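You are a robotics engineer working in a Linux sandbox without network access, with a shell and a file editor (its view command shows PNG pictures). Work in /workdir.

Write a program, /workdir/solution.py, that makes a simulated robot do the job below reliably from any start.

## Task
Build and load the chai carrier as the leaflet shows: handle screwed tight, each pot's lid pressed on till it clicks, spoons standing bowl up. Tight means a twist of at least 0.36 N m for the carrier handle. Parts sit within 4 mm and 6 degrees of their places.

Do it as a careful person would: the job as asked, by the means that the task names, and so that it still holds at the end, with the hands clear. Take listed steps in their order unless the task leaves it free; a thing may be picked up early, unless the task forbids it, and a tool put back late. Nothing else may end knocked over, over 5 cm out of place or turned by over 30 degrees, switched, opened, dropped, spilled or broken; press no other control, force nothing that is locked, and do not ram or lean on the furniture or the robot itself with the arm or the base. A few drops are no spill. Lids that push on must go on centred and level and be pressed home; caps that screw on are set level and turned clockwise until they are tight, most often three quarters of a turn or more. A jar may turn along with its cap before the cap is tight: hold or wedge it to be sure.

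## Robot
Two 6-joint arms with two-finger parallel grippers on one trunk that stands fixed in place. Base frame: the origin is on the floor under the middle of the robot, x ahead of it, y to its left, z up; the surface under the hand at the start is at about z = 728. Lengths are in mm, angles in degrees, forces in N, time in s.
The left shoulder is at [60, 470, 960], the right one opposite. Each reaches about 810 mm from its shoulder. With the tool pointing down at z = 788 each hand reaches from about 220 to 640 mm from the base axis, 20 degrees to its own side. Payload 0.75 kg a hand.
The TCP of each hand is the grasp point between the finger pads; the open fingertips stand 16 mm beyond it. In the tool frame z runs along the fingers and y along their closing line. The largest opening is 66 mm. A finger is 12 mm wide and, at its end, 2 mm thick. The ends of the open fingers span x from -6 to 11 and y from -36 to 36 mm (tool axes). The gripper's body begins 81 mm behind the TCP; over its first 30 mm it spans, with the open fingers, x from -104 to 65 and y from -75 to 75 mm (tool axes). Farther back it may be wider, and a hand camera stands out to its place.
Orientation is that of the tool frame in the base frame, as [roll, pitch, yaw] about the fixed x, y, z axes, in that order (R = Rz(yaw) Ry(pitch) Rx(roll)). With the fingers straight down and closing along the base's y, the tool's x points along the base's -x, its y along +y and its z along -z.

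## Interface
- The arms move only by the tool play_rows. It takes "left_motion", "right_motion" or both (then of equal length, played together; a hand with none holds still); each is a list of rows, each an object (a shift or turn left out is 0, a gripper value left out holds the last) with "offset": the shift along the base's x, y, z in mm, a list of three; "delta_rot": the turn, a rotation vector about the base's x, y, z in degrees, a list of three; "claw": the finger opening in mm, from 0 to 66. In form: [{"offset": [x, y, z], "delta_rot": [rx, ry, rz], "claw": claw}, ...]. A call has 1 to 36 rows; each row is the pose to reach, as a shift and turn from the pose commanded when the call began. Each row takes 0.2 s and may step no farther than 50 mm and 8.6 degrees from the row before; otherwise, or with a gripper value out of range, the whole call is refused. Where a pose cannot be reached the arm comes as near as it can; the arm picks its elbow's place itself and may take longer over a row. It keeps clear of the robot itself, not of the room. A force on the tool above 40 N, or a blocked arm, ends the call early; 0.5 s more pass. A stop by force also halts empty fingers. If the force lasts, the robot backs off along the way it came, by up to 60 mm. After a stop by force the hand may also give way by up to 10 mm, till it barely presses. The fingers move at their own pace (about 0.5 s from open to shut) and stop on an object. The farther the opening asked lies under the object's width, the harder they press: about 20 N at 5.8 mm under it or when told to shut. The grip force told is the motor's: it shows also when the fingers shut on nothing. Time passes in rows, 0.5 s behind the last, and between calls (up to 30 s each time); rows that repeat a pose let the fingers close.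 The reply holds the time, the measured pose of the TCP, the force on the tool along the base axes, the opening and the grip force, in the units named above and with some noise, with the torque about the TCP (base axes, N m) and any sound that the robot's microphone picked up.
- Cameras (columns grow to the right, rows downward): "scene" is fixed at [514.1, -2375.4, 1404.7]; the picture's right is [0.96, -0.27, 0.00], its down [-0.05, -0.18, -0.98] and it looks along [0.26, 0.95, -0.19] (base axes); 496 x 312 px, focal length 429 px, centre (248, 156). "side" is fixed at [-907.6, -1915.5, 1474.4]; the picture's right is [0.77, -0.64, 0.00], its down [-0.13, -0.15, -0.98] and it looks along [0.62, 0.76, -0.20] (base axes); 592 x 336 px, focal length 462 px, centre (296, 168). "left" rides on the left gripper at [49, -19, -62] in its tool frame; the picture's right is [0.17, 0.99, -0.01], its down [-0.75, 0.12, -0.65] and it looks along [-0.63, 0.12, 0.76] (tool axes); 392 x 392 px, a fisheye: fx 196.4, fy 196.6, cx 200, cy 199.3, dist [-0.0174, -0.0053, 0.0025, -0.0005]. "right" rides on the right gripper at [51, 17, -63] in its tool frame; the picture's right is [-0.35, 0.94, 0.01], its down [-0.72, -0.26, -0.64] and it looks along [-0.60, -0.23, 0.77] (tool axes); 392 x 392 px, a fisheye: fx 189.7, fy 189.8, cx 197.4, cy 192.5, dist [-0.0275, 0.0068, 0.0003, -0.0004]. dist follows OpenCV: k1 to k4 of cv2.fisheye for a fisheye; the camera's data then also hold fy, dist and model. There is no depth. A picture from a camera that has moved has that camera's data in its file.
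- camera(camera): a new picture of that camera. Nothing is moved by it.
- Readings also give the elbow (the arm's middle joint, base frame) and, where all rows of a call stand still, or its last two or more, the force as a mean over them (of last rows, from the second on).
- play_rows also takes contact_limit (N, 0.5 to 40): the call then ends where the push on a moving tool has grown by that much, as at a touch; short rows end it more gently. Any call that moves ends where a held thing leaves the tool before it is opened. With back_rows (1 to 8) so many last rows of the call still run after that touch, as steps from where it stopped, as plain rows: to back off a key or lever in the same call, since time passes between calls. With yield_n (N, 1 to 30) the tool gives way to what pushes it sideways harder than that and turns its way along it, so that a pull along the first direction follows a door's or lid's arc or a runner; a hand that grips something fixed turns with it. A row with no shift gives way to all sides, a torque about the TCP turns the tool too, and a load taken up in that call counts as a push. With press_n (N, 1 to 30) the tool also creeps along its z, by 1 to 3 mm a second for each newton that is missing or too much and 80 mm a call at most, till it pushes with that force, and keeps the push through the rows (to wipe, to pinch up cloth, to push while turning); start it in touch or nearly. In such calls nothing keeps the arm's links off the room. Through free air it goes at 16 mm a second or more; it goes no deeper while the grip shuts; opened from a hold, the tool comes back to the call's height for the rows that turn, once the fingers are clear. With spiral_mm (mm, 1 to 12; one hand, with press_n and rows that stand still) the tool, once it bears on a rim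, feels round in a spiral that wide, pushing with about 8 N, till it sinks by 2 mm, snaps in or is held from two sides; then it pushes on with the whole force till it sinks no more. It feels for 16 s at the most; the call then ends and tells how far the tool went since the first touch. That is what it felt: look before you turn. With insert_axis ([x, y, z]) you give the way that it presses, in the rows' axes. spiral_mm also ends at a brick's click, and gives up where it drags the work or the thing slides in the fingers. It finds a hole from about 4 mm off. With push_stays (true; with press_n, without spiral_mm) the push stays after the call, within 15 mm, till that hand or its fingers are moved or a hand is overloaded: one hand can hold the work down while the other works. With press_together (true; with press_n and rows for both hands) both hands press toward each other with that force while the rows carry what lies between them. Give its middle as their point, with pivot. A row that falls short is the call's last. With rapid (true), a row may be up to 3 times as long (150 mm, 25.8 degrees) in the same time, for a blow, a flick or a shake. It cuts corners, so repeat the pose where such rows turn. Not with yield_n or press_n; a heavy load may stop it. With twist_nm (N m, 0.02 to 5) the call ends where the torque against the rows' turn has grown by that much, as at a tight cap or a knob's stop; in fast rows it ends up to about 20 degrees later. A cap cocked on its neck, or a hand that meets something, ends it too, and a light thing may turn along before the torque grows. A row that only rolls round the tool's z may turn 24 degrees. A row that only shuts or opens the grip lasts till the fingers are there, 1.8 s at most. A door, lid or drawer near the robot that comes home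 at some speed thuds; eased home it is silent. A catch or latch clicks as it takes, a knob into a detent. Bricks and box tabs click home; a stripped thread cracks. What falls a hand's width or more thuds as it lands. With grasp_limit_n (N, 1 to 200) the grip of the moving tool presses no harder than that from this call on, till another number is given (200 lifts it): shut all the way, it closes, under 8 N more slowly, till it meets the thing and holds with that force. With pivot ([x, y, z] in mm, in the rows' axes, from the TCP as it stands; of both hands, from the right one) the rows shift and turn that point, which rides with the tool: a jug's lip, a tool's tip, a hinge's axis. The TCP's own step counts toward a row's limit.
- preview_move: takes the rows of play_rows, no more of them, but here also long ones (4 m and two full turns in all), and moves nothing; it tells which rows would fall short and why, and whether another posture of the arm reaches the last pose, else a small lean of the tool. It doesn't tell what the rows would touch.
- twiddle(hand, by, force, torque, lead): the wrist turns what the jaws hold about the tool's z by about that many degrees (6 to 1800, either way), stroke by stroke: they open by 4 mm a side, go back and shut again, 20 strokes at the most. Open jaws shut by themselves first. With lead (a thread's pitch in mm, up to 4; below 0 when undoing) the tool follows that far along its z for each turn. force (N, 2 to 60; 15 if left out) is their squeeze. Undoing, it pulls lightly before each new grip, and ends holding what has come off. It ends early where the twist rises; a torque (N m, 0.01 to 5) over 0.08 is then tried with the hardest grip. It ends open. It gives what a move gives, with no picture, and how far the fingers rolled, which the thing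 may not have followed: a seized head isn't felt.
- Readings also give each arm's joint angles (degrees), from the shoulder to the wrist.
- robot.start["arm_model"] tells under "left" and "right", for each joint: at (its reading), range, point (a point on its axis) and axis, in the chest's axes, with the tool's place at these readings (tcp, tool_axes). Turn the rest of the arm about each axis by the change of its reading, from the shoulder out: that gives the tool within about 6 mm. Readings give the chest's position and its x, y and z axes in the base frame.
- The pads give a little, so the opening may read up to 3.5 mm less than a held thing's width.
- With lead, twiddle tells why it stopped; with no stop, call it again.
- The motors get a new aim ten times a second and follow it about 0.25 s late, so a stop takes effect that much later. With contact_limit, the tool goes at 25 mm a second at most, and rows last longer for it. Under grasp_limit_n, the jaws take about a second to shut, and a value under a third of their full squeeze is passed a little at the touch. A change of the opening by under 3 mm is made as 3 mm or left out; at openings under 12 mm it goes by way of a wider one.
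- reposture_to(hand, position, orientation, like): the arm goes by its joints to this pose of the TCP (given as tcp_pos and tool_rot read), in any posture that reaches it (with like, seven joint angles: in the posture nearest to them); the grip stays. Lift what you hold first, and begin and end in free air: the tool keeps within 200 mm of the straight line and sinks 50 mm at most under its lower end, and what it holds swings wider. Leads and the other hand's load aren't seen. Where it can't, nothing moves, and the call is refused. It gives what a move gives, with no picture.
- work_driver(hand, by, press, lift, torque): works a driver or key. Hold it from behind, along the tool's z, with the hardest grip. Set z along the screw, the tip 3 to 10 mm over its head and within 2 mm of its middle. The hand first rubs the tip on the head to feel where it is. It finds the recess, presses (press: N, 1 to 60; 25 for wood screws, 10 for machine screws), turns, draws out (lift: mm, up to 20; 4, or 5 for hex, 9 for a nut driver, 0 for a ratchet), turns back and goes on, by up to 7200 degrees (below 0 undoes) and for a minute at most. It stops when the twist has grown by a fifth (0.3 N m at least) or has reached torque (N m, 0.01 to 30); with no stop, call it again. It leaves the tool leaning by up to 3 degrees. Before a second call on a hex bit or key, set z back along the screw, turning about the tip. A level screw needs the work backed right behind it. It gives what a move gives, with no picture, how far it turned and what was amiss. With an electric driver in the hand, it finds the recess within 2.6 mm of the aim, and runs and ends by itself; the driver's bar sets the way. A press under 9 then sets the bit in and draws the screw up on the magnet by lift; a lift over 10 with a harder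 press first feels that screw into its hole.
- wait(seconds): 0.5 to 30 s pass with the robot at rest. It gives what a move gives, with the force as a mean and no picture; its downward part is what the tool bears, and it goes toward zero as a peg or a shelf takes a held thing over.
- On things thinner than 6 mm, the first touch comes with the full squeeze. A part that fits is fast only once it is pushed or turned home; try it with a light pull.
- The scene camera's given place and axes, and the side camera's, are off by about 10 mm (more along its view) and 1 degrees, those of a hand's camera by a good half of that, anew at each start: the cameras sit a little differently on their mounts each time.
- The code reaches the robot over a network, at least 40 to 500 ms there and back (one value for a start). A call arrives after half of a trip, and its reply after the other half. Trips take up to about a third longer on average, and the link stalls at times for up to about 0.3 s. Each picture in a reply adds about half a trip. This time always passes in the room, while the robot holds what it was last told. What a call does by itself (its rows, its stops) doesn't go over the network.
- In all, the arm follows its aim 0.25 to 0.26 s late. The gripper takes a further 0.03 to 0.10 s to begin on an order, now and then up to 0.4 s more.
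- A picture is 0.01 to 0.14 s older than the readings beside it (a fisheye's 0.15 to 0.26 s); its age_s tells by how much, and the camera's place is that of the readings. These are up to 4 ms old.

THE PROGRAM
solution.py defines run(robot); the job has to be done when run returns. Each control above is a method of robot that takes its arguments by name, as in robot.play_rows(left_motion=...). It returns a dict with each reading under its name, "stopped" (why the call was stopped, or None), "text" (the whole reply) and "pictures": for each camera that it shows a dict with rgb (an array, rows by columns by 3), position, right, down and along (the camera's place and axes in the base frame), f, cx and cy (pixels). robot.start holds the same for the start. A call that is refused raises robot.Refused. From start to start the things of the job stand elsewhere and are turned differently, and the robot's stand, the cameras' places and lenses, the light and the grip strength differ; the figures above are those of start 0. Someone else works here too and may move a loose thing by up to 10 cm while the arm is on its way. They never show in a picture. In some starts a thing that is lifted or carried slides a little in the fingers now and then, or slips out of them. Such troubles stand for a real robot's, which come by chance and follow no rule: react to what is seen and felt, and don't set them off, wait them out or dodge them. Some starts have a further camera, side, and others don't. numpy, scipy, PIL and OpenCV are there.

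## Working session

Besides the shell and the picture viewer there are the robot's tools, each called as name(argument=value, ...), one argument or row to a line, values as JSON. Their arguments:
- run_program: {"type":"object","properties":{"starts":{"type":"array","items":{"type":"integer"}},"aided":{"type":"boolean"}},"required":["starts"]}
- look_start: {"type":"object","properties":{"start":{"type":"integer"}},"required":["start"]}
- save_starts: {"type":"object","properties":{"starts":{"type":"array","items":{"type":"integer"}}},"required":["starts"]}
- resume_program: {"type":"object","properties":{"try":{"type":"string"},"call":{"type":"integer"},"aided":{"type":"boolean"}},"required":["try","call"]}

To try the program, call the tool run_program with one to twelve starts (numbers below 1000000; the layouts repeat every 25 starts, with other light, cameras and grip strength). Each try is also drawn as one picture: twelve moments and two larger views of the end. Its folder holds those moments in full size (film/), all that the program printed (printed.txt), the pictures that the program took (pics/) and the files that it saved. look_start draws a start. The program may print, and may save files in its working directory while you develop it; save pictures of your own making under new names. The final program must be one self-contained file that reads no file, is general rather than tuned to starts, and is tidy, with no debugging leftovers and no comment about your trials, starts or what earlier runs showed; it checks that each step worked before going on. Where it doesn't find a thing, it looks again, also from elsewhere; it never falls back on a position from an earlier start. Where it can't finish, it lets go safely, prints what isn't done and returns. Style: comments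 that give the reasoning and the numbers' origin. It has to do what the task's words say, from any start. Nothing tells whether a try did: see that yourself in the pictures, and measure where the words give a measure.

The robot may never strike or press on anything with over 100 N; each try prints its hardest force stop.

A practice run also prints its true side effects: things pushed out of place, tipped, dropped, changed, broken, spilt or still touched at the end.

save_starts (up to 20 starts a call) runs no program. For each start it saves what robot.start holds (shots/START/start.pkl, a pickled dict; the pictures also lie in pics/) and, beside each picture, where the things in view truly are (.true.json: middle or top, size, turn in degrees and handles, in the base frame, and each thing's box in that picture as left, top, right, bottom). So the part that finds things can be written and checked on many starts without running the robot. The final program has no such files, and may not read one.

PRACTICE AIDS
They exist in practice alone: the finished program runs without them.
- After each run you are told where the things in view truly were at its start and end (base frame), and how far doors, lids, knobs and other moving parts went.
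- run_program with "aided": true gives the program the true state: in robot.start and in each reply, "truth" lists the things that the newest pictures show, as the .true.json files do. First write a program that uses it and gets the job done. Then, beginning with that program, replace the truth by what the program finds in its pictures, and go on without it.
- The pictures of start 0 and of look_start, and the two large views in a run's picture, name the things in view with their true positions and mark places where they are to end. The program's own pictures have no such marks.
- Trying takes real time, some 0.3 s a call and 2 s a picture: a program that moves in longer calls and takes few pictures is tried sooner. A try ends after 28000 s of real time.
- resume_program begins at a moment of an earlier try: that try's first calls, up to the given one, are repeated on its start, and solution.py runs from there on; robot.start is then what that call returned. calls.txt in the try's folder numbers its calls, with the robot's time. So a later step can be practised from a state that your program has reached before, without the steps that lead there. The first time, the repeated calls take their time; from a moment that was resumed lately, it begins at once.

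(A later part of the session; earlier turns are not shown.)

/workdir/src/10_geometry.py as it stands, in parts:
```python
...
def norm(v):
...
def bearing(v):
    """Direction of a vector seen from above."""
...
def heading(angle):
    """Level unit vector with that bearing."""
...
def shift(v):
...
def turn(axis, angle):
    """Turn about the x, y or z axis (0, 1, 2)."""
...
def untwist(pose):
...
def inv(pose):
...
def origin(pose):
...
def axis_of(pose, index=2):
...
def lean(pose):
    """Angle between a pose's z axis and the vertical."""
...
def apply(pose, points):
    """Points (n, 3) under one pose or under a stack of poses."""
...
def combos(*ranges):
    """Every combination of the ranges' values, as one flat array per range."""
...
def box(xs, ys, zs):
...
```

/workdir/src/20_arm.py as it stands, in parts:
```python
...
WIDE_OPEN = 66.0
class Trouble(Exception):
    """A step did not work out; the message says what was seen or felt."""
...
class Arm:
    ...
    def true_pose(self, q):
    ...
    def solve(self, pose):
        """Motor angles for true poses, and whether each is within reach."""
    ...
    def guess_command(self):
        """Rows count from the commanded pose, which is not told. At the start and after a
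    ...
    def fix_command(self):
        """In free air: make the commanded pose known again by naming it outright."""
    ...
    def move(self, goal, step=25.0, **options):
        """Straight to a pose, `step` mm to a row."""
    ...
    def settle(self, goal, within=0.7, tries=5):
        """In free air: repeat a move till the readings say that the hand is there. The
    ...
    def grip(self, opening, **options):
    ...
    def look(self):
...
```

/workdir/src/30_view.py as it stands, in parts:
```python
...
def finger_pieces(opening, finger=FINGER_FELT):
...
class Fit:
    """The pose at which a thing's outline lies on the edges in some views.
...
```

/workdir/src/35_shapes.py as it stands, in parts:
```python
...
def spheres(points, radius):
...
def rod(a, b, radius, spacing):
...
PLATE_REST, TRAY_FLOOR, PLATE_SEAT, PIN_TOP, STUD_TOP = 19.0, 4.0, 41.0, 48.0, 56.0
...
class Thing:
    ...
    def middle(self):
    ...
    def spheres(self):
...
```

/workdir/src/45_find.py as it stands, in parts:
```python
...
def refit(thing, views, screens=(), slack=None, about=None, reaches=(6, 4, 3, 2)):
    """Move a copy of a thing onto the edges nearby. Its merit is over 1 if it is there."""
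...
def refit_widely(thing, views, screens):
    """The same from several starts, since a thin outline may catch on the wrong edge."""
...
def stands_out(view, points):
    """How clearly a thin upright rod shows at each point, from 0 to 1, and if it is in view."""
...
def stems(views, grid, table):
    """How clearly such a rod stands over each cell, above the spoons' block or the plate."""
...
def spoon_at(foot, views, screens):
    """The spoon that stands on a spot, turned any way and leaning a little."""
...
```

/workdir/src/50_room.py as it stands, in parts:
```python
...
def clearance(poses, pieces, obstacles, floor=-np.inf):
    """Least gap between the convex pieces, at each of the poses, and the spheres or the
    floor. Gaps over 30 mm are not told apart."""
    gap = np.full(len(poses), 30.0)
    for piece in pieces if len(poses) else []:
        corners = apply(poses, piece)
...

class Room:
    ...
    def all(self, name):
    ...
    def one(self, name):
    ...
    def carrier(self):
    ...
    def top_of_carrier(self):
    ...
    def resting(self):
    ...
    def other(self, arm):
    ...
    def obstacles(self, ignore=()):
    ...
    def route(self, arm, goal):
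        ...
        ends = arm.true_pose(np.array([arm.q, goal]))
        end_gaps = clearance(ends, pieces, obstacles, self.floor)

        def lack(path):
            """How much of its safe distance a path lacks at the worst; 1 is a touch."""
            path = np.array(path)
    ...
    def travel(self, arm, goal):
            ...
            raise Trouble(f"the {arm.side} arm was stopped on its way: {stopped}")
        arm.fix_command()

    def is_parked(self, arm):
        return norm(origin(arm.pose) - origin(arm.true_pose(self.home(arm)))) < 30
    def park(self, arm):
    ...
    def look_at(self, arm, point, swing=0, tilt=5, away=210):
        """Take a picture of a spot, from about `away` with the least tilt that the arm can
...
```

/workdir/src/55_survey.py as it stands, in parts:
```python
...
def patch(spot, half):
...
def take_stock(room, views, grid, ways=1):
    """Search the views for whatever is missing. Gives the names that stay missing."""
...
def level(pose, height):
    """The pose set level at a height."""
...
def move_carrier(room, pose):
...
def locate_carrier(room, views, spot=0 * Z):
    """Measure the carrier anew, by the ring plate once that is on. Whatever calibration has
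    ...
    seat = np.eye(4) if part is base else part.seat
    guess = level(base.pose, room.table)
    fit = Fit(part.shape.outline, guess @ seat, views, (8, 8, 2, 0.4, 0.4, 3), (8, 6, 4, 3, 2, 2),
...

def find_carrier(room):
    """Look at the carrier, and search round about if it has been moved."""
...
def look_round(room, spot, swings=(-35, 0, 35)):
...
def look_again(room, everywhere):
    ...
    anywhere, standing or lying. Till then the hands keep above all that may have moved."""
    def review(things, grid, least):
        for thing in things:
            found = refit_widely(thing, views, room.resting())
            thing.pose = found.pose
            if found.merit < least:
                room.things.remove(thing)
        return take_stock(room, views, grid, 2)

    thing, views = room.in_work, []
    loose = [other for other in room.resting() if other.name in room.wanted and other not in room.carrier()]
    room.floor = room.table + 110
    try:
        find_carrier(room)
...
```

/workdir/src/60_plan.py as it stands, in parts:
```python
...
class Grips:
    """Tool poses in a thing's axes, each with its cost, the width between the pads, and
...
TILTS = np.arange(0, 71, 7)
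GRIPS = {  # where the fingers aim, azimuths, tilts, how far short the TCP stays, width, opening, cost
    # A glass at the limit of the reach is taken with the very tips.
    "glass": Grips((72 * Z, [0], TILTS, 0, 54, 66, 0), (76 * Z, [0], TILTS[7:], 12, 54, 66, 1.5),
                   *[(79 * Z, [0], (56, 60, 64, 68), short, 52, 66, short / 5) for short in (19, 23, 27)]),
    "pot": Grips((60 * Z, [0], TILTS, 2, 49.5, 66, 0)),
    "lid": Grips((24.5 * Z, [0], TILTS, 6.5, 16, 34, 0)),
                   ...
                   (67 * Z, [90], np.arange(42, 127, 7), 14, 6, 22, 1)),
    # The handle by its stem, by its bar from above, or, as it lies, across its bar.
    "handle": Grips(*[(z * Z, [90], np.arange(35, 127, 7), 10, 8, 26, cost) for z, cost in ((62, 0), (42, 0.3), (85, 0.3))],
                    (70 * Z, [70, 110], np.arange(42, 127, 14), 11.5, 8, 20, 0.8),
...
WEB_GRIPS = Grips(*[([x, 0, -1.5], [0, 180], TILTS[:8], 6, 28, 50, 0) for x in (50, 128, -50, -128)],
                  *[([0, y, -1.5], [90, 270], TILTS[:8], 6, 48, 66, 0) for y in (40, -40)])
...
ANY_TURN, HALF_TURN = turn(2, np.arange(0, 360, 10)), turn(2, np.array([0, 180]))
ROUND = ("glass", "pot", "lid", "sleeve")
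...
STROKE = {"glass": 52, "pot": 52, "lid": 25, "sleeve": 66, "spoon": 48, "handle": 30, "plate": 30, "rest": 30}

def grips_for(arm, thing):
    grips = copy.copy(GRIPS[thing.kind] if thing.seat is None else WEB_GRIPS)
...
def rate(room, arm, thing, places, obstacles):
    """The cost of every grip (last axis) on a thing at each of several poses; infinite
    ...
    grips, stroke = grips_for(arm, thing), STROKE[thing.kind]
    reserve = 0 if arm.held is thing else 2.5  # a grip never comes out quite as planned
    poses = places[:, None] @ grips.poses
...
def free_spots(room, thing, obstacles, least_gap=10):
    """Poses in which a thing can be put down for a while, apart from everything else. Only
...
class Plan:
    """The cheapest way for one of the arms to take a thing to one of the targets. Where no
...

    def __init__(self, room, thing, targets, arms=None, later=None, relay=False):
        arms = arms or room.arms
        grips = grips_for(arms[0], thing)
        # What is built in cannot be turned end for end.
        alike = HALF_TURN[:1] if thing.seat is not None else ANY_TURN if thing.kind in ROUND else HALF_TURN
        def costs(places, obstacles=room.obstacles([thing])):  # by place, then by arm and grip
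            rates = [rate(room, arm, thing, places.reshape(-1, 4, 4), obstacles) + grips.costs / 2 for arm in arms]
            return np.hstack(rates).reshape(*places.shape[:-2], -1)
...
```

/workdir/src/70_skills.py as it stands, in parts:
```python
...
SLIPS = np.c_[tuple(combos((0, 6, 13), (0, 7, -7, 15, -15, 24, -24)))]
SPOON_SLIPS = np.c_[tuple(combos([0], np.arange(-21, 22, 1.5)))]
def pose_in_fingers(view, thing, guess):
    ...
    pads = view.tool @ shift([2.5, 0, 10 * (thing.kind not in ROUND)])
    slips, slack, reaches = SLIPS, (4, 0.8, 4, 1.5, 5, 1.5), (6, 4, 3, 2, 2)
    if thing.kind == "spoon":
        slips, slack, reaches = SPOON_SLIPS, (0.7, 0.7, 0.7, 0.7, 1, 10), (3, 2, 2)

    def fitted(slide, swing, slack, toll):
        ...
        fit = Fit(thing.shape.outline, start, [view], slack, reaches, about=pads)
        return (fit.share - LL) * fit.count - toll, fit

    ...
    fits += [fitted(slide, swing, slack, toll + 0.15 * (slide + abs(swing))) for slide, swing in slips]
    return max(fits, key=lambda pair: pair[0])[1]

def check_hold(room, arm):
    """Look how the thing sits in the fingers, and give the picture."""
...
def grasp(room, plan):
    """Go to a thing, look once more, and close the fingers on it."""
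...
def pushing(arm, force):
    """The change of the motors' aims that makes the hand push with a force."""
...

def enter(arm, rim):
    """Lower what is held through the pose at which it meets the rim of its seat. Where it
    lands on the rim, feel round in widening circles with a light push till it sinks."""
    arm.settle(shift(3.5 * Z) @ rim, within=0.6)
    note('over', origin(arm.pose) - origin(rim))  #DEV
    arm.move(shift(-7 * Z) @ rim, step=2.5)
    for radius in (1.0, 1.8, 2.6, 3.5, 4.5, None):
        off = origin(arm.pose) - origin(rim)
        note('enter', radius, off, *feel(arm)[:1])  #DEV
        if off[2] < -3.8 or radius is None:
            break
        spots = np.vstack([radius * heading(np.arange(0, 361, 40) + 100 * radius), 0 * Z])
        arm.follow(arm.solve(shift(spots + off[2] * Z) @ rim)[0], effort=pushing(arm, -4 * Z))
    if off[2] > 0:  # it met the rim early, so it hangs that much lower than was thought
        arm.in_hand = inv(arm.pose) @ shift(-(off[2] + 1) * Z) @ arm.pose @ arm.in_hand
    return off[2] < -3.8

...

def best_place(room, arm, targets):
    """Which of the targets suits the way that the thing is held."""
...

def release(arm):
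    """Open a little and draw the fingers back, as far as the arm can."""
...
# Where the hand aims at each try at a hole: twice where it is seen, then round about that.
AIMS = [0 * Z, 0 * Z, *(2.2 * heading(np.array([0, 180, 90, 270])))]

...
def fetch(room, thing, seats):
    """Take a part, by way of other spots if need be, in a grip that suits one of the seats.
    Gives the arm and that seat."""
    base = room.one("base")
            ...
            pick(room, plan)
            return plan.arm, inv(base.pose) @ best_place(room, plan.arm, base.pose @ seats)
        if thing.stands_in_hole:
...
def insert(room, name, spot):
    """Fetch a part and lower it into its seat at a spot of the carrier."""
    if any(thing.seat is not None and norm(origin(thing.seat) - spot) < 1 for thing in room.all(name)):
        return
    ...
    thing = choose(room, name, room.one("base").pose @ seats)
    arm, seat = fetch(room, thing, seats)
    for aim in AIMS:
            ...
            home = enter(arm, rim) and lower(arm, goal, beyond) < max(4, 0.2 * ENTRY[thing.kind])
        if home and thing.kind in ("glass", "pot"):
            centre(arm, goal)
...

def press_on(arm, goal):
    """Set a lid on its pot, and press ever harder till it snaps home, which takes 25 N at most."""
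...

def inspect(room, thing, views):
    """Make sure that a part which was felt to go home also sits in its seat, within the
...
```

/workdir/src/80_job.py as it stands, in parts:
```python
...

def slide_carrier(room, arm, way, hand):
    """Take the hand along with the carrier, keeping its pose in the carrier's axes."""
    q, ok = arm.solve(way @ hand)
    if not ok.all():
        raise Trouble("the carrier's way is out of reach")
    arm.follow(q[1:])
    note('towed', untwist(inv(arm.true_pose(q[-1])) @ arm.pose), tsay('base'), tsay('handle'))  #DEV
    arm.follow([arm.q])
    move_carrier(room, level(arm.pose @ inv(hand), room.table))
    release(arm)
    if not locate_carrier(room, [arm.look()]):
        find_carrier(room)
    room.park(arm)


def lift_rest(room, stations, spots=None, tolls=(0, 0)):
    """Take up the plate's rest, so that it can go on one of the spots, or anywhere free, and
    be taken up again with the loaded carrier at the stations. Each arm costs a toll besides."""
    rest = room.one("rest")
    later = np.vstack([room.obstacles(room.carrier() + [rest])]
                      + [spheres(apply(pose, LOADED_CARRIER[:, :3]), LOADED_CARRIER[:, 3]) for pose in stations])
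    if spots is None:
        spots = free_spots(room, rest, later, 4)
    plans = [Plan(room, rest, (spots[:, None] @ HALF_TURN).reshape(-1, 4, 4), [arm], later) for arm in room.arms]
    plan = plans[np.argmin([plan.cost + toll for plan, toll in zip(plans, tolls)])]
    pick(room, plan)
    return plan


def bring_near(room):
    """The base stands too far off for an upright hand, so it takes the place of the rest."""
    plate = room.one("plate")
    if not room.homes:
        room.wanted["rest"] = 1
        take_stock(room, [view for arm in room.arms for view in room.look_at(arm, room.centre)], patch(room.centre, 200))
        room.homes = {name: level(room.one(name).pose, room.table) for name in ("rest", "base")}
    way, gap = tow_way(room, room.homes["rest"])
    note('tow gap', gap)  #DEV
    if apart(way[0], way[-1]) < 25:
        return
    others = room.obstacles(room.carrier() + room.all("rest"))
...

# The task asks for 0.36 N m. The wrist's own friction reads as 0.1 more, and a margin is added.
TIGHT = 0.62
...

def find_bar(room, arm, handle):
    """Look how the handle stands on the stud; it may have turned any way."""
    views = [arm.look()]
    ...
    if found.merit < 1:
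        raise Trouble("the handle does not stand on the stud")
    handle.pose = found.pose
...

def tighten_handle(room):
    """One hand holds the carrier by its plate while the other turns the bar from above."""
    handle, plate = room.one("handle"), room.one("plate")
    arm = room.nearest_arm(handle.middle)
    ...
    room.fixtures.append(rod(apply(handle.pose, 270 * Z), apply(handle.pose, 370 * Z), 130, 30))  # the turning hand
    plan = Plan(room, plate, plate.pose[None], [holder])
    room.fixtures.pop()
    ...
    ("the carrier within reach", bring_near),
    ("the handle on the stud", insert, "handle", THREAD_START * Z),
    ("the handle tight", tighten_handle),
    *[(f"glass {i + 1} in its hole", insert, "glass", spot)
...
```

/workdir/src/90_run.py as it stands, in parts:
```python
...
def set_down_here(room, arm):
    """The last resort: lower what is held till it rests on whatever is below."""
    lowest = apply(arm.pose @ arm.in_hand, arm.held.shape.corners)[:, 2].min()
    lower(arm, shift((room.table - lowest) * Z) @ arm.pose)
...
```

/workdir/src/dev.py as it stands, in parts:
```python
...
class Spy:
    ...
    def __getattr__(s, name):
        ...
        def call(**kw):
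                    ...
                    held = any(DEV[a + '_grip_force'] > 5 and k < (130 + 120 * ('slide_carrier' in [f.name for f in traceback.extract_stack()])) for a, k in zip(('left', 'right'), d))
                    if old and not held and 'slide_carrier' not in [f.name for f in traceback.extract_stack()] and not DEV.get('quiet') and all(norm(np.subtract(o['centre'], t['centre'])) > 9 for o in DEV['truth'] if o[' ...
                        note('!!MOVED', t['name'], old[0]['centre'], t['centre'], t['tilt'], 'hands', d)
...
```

View /workdir/view/a.png

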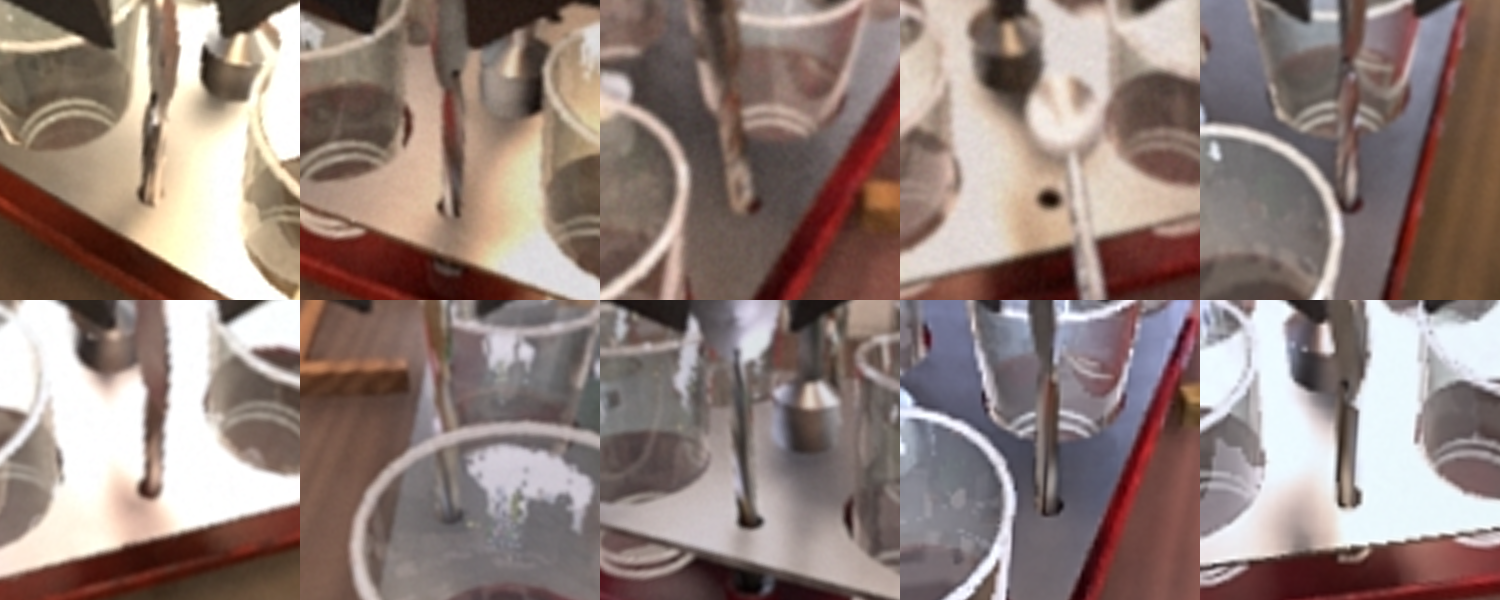

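```bash
cd /workdir/tools; cat > e.py <<'E'
from ed import sub
sub('50_room.py','''    gap = np.full(len(poses), 30.0)
    for piece in pieces if''','''    if len(poses) > 300:  # in lots, to spare memory
        return np.concatenate([clearance(lot, pieces, obstacles, floor)
                               for lot in np.array_split(poses, len(poses) // 300 + 1)])
    gap = np.full(len(poses), 30.0)
    for piece in pieces if''',
'''        end_gaps = clearance(ends, pieces, obstacles, self.floor)
''','''        end_gaps = clearance(ends, pieces, obstacles, self.floor)
        if end_gaps[1] < -3:
            return None
''',
'''        arm.fix_command()

    def is_parked''','''        for last_try in (False, True):  # an arm that moves freely ends within a few millimetres
            arm.fix_command()
            if norm(origin(arm.pose) - origin(arm.true_pose(goal))) < 12:
                return
            arm.command_known = False
        raise Trouble(f"the {arm.side} arm is held up at {origin(arm.pose).round()}")

    def is_parked'''.replace('for last_try in (False, True)','for _ in range(2)'))
sub('60_plan.py','for z, cost in ((62, 0), (42, 0.3), (85, 0.3))]','for z, cost in ((62, 0.2), (74, 0), (86, 0.1))]',
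'    # The handle by its stem, by its bar from above, or, as it lies, across its bar.','    # The handle by its stem where it balances, by its bar from above, or, as it lies, across its bar.',
('def grips_for','    reserve = 0'),'''def rate(room, arm, thing, grips, places, obstacles):
    """The cost of every grip (last axis) on a thing at each of several poses; infinite
    where the hand cannot get there, or cannot come and go freely."""
    stroke = STROKE[thing.kind]
''',
'arms=None, later=None, relay=False):','arms=None, later=None, relay=False, grips=None):',
'''        arms = arms or room.arms
        grips = grips_for(arms[0], thing)
''','''        arms, grips = arms or room.arms, grips or GRIPS[thing.kind]
''','rate(room, arm, thing, places.reshape','rate(room, arm, thing, grips, places.reshape')
sub('70_skills.py',
('        return (fit.share - LL)','    return max(fits'),'''        score = (fit.share - 0.55) * fit.count  # a right pose has a share of 0.8, a wrong one 0.3
        if thing.kind == "spoon":  # its stem has to show up to the tip, and not beyond
            clearly = stands_out(view, apply(fit.pose, np.outer([3, 6, 9, 12, -7, -10, -13], Z)))[0]
            score += 30 * (clearly[:4].mean() - clearly[4:].min())
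        return score - toll, fit

    fits = [fitted(0, 0, (2, 0.8, 2, 0.1, 0.1, 0.1) if thing.kind in ROUND else slack, 0)]
    fits += [fitted(slide, swing, slack, toll + 0.15 * (slide + abs(swing))) for slide, swing in slips]
''',
'slips, slack, reaches = SLIPS, (4, 0.8, 4, 1.5, 5, 1.5), (6, 4, 3, 2, 2)','slips, toll, slack, reaches = SLIPS, 4, (4, 0.8, 4, 1.5, 5, 1.5), (6, 4, 3, 2, 2)',
'slips, slack, reaches = SPOON_SLIPS, (0.7','slips, toll, slack, reaches = SPOON_SLIPS, 10, (0.7',
('def enter(arm, rim):','    if off[2] > 0:'),'''def enter(arm, rim):
    """Lower what is held through the pose at which it meets the rim of its seat. Where it
    lands on the rim, feel round in widening circles with a light push till it sinks. Not so
    with a spoon: its tip would stick, and it would only swing in the fingers."""
    radii = {"spoon": (), "lid": (1.2, 2.2, 3.2)}.get(arm.held.kind, (1.0, 1.8, 2.6, 3.5, 4.5))
    arm.settle(shift(3.5 * Z) @ rim, within=0.6)
    note('over', origin(arm.pose) - origin(rim))  #DEV
    arm.move(shift(-6.5 * Z) @ rim, step=2.5)
    for radius in (*radii, None):
        off = origin(arm.pose) - origin(rim)
        note('enter', radius, off, *feel(arm)[:1])  #DEV
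        if off[2] < -3.8 or radius is None:
            break
        spots = np.vstack([radius * heading(np.arange(0, 361, 40) + 100 * radius), 0 * Z])
        arm.follow(arm.solve(shift(spots + off[2] * Z) @ rim)[0], effort=pushing(arm, -4 * Z))
''',
('def best_place','def release'),'''def best_place(room, arm, targets, obstacles=None):
    """Which of the targets suits the way that the thing is held."""
    hold = copy.copy(GRIPS[arm.held.kind])
    hold.poses, hold.openings = inv(arm.in_hand)[None], np.array([min(arm.width + 12, WIDE_OPEN)])
    costs = rate(room, arm, arm.held, hold, targets, room.obstacles() if obstacles is None else obstacles)[:, 0]
    if costs.min(initial=np.inf) == np.inf:
        raise Trouble(f"the {arm.held.name} cannot be placed as it is held")
    return targets[costs.argmin()]


def hover(room, arm, seats):
    """Bring what is held over its seat, and look at both till nothing is left to correct.
    Gives the seat, turned as suits the hand."""
    base, kind, seen = room.one("base"), arm.held.kind, False
    above = (ENTRY[kind] + (30 if kind == "spoon" else 14)) * Z  # its tip has to show clear of the hole
    past = 10 * Z - 110 * Y if kind == "plate" else 35 * Z  # from here it hides less of the carrier
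    aside = 0 * Z
    for _ in range(5):
        seat = inv(base.pose) @ best_place(room, arm, base.pose @ seats)
        seats = seats[axis_of(seats, 0) @ axis_of(seat, 0) > 0.8]
        room.travel(arm, arm.solve(base.pose @ shift(aside + above) @ seat @ inv(arm.in_hand))[0])
        view = check_hold(room, arm)
        seen |= locate_carrier(room, [view], origin(seat) + ENTRY[kind] * Z)
        record('carrier', view.index, room.top_of_carrier().name, room.top_of_carrier().pose)  #DEV
        left = untwist(inv(base.pose @ shift(above) @ seat) @ arm.held.pose)
        if seen and norm(left[:3]) < 8 and norm(left[3:]) < 5:
            return seat
        if aside.any() and not seen:
            raise Trouble("the carrier is not where it was")
        aside = past * (not seen)
    raise Trouble(f"the {arm.held.name} does not keep still in the fingers")


''',
'*(2.2 * heading(np.array([0, 180, 90, 270])))]','*(2.0 * heading(np.array([0, 120, 240, 60, 180, 300])))]',
'''    Gives the arm and that seat."""''','''    Gives the arm that holds it."""''',
'return plan.arm, inv(base.pose) @ best_place(room, plan.arm, base.pose @ seats)','return plan.arm',
('    arm, seat = fetch(','        if home and thing.kind in ("glass"'),'''    arm = fetch(room, thing, seats)
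    for aim in AIMS:
        seat = hover(room, arm, seats)
        goal = shift(aim) @ room.one("base").pose @ seat @ inv(arm.in_hand)
        rim = shift(ENTRY[thing.kind] * Z) @ goal
        arm.heard = ""
        home = enter(arm, rim)
        if home and thing.kind == "lid":
            press_on(arm)
        elif home:
            beyond = 0.5 if thing.kind in ("plate", "spoon") else 3  # pressed down, the plate would tip
            home = lower(arm, goal, beyond) < max(4, 0.2 * ENTRY[thing.kind])
        if home and thing.kind == "handle":  # beside the stud it sinks too, by tipping the plate
            home = locate_carrier(room, [arm.look()])
''',
('def press_on','def inspect'),'''def press_on(arm):
    """Press a lid ever harder till it snaps home, which takes 25 N at most."""
    def snapped():
        return "snap" in arm.heard or "click" in arm.heard

    start = arm.pose
    for force in (5, 10, 14, 18, 22, 26, 30):
        note('press', force, origin(arm.pose) - origin(start), *feel(arm)[:2])  #DEV
        if snapped() or arm.reply[arm.side + "_wrist_force"][2] > 33:  # the robot stops at 40
            break
        arm.follow([arm.q], effort=pushing(arm, -force * Z))
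    arm.guess_command()  # ease off outright: a hard push may have reset the command unannounced
    arm.fix_command()
    note('eased', origin(arm.pose) - origin(start), *feel(arm)[:2])  #DEV
    if not snapped():
        arm.move(shift(25 * Z) @ start, step=8)
        raise Trouble(f"the {arm.held.name} does not click home")


''',
('def inspect',None),'''def spoon_shows(room, spoon, views):
    """How clearly a spoon is seen to stand in its hole: about 1.2 if it does, 0.4 if not."""
    foot = origin(spoon.pose)
    others = [other for other in room.resting() if other is not spoon]
    return spoon_at(foot, views, others).merit * np.max(stems(views, patch(foot, 3), room.table))


def inspect(room, thing, views):
    """Make sure that a part which was felt to go home also sits in its seat, within the
    task's 4 mm and 6 degrees. One that is clearly seen out of it counts as loose again."""
    locate_carrier(room, views, origin(thing.seat))
    thing.pose = room.one("base").pose @ thing.seat
    seated = refit(thing, views, room.resting(), (0.5, 0.5, 0.5, 0.3, 0.3, 10), reaches=(3, 2))
    found = refit(thing, views, room.resting(), (5, 5, 5, 4, 4, 10))
    note('INSPECT', thing.name, seated.merit, found.merit, found.in_view, found.middle - thing.middle, lean(found.pose), rel(thing.kind, origin(thing.seat)))  #DEV
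    record('seen', views[0].index, thing.name, found.pose)  #DEV
    astray = found.merit > max(1.4, 2 * seated.merit) and (norm(found.middle - thing.middle) > 4 or lean(found.pose) > 6)
    if thing.kind == "plate":  # it may lie on top of its pins
        astray |= origin(found.pose)[2] > room.table + PLATE_SEAT + 6
    elif thing.kind == "handle":  # it topples unless it is on the stud
        astray |= max(found.merit, seated.merit) < 0.8
    elif thing.kind == "spoon":  # so does a spoon, but it is harder to see: if in doubt, look from elsewhere
        note('spoon shows', spoon_shows(room, thing, views))  #DEV
        astray = spoon_shows(room, thing, views) < 0.55 and spoon_shows(room, thing, look_round(room, thing.middle)) < 0.6
    if astray:
        thing.pose, thing.seat = found.pose, None
        raise Trouble(f"the {thing.name} does not sit in its place")


''')
sub('55_survey.py',('    guess = level(base.pose, room.table)','def find_carrier'),'''    best, screens = None, [thing for thing in room.things if thing is not part]
    for y, x, yaw in zip(*combos((0, -9, 9), (0, -9, 9), (0, -5, 5))):
        guess = level(base.pose, room.table) @ shift([x, y, 0]) @ turn(2, yaw)
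        fit = Fit(part.shape.outline, guess @ seat, views, (8, 8, 2, 0.4, 0.4, 3), (8, 6, 4, 3, 2, 2),
                  screens, guess @ shift(spot))
        if best is None or fit.share > best.share + 0.05:
            best = fit
        if best.share > 0.62:
            break
    pose = best.pose @ inv(seat) @ shift(spot)
    note('carrier', best.share, best.count, untwist(inv(level(base.pose, room.table) @ shift(spot)) @ pose))  #DEV
    seen = best.share > 0.52 and best.count > 50
    if seen:
        move_carrier(room, level(pose, origin(pose)[2]) @ shift(-spot))
    return seen


''',
('    def review(things','    thing, views = room.in_work'),'''    def review(things, grid, least):
        merits = {}
        for thing in things:
            found = refit_widely(thing, views, room.resting())
            thing.pose, merits[thing] = found.pose, found.merit
        room.things = [thing for thing in room.things if merits.get(thing, least) >= least]
        take_stock(room, views, grid, 2)
        for thing, merit in merits.items():  # a faint sight of it counts if there is no better
            if 1 < merit < least and len(room.all(thing.name)) < room.wanted[thing.name]:
                room.things.append(thing)

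''')
sub('80_job.py',('def slide_carrier','# The task asks for 0.36'),'''def slide_carrier(room, arm, way, hand):
    """Take the hand along with the carrier, keeping its pose in the carrier's axes."""
    q, ok = arm.solve(way @ hand)
    if not ok.all():
        raise Trouble("the carrier's way is out of reach")
    arm.follow(q[1:])
    arm.follow([2 * q[-1] - arm.q])  # the soft arm lags under the drag: go on by as much
    note('towed', untwist(inv(arm.true_pose(q[-1])) @ arm.pose), tsay('base'), tsay('handle'))  #DEV
    arm.follow([arm.q])
    move_carrier(room, level(arm.pose @ inv(hand), room.table))


def rest_spots(room, stations, spots=None):
    """Where the plate's rest may go, on the given spots or anywhere free, and what will be in
    the way there once the loaded carrier is at the stations."""
    rest = room.one("rest")
    later = np.vstack([room.obstacles(room.carrier() + [rest])]
                      + [spheres(apply(pose, LOADED_CARRIER[:, :3]), LOADED_CARRIER[:, 3]) for pose in stations])
    if spots is None:
        spots = free_spots(room, rest, later, 4)
    return (spots[:, None] @ HALF_TURN).reshape(-1, 4, 4), later


def move_rest(room, stations, spots=None):
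    spots, later = rest_spots(room, stations, spots)
    plan = Plan(room, room.one("rest"), spots, later=later)
    pick(room, plan)
    put_down(room, plan.arm, plan.target)


def bring_near(room):
    """The base stands too far off for an upright hand, so it takes the place of the rest: one
    hand holds the rest up while the other pulls the carrier by its plate."""
    base, plate = room.one("base"), room.one("plate")
    if not room.homes:
        room.wanted["rest"] = 1
        take_stock(room, [view for arm in room.arms for view in room.look_at(arm, room.centre)], patch(room.centre, 200))
        room.homes = {name: level(room.one(name).pose, room.table) for name in ("rest", "base")}
    rest, (way, gap) = room.one("rest"), tow_way(room, room.homes["rest"])
    note('tow gap', gap)  #DEV
    if apart(way[0], way[-1]) < 25:
        return
    spots, later = rest_spots(room, way[-1:])
    others = room.obstacles(room.carrier() + [rest])
    lift, tow = min(((Plan(room, rest, spots, [arm], later),
                      Plan(room, plate, way[-1:] @ plate.seat, [room.other(arm)], others, grips=WEB_GRIPS))
                     for arm in room.arms), key=lambda plans: plans[0].cost + plans[1].cost)
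    pick(room, lift)
    room.park(lift.arm)
    grasp(room, tow)
    slide_carrier(room, tow.arm, way, inv(way[0]) @ tow.arm.pose)
    release(tow.arm)
    if not locate_carrier(room, [tow.arm.look()]) or apart(base.pose, way[-1]) > 25:
        raise Trouble("the carrier has not come along")
    room.park(tow.arm)
    put_down(room, lift.arm, best_place(room, lift.arm, *rest_spots(room, [base.pose])))


def pushing_hands(x):
    """Poses of the shut fingers in touch with the plate's near edge, x from its middle."""
    hands = Grips(([x, -84, -11], np.arange(20, 161, 10), TILTS[1:9], 16, 0, 0, 0))
    for _ in range(4):
        gaps = clearance(hands.poses, finger_pieces(0), rod([-80, -74, -2], [80, -74, -2], 0, 2))
        hands.poses = shift(np.outer(gaps, Y)) @ hands.poses
    return hands


def push_toward(room, home):
    """Push the carrier on by 80 mm at most, along a line through its middle. A line that passes
    beside the middle steers it, as if its friction acted 130 mm out."""
    base, plate = room.one("base"), room.one("plate")
    x, y, _, _, _, yaw = untwist(inv(base.pose) @ home)
    slant = np.clip(x / y, -0.35, 0.35)  # more, and the fingers would slide along the edge
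    way = base.pose @ shift(np.outer(np.linspace(-12, min(y - 4, 80), 12), [slant, 1, 0]))
    hands = pushing_hands(-74 * slant + np.clip(130**2 * np.radians(yaw) / max(y, 100), -25, 25))
    plan = Plan(room, plate, way[-1:] @ plate.seat, later=room.obstacles(room.carrier()), grips=hands)
    note('PUSH', plan.arm.side, plan.cost, x, y, yaw, 180 - lean(plan.grip), bearing(axis_of(plan.grip)), origin(plan.grip))  #DEV
    if plan.cost == np.inf:
        raise Trouble("no hand can get at the carrier's edge")
    arm, hand = plan.arm, plate.seat @ plan.grip
    room.park(room.other(arm))
    arm.grip(0)
    room.travel(arm, arm.solve(shift(30 * Z) @ way[0] @ hand)[0])
    arm.settle(way[0] @ hand, within=2.5, tries=2)
    slide_carrier(room, arm, way, hand)
    arm.move(base.pose @ shift([0, -25, 25]) @ hand, step=10)
    find_carrier(room)


def put_back(room):
    """Push the carrier home, since a grip on the handle might work it loose; then bring the
    rest home. The task allows 50 mm, of which half is left for errors."""
    base, rest, homes = room.one("base"), room.one("rest"), room.homes
    for _ in range(6):
        if apply(inv(base.pose), origin(homes["base"]))[1] < 18:
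            break
        way = straight_way(base.pose, homes["base"], 40)
        if clearance(way, [CARRIER_BODY], rest.spheres()).min() < 0:
            move_rest(room, [*(way @ shift(12 * X)), *(way @ shift(-12 * X)), base.pose @ shift(-50 * Y)])
        push_toward(room, homes["base"])
    if apart(base.pose, homes["base"]) > 40:
        raise Trouble("the carrier has not got back to its place")
    if apart(rest.pose, homes["rest"]) > 30:
        spots = homes["rest"] @ shift(box((0, -15, 15), (0, -15, 15), [0]))
        gaps = clearance(spots, rest.shape.pieces, room.obstacles([rest]))
        move_rest(room, [base.pose], spots[:1] if gaps[0] > 20 else spots[gaps >= min(gaps.max(), 6)])


''','plan = Plan(room, plate, plate.pose[None], [holder])','plan = Plan(room, plate, plate.pose[None], [holder], grips=WEB_GRIPS)',
'''        raise Trouble("the handle does not stand on the stud")''','''        handle.seat, room.in_work = None, handle
        raise Trouble("the handle does not stand on the stud")''',
'''    find_bar(room, arm, handle)
    if not tight:''','''    find_bar(room, arm, handle)
    if not tight:''',
'''def tighten_handle(room):
    """One hand holds the carrier by its plate while the other turns the bar from above."""
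''','''def screw_on_handle(room):
    """One hand holds the carrier by its plate while the other turns the bar from above."""
    insert(room, "handle", THREAD_START * Z)
''',
'''    ("the handle on the stud", insert, "handle", THREAD_START * Z),
    ("the handle tight", tighten_handle),''','''    ("the handle screwed on tight", screw_on_handle),''')
sub('70_skills.py','norm(origin(thing.seat) - spot) < 1 for','norm(origin(thing.seat) - spot) < 10 for')
sub('90_run.py','''    lowest = apply(''','''    arm.guess_command()
    arm.fix_command()
    lowest = apply(''')
sub('dev.py',"if old and not held and","if old and not held and not ('spoon' in t['name'] and t['tilt'] < 8 and min(d) < 50) and")
E
python3 e.py; cd ..; ./build.sh exp/full.py; grep -n "find_bar" src/*.py
```

```text
src/80_job.py:175:def find_bar(room, arm, handle):
src/80_job.py:201:    find_bar(room, arm, handle)
src/80_job.py:221:    find_bar(room, arm, handle)
```

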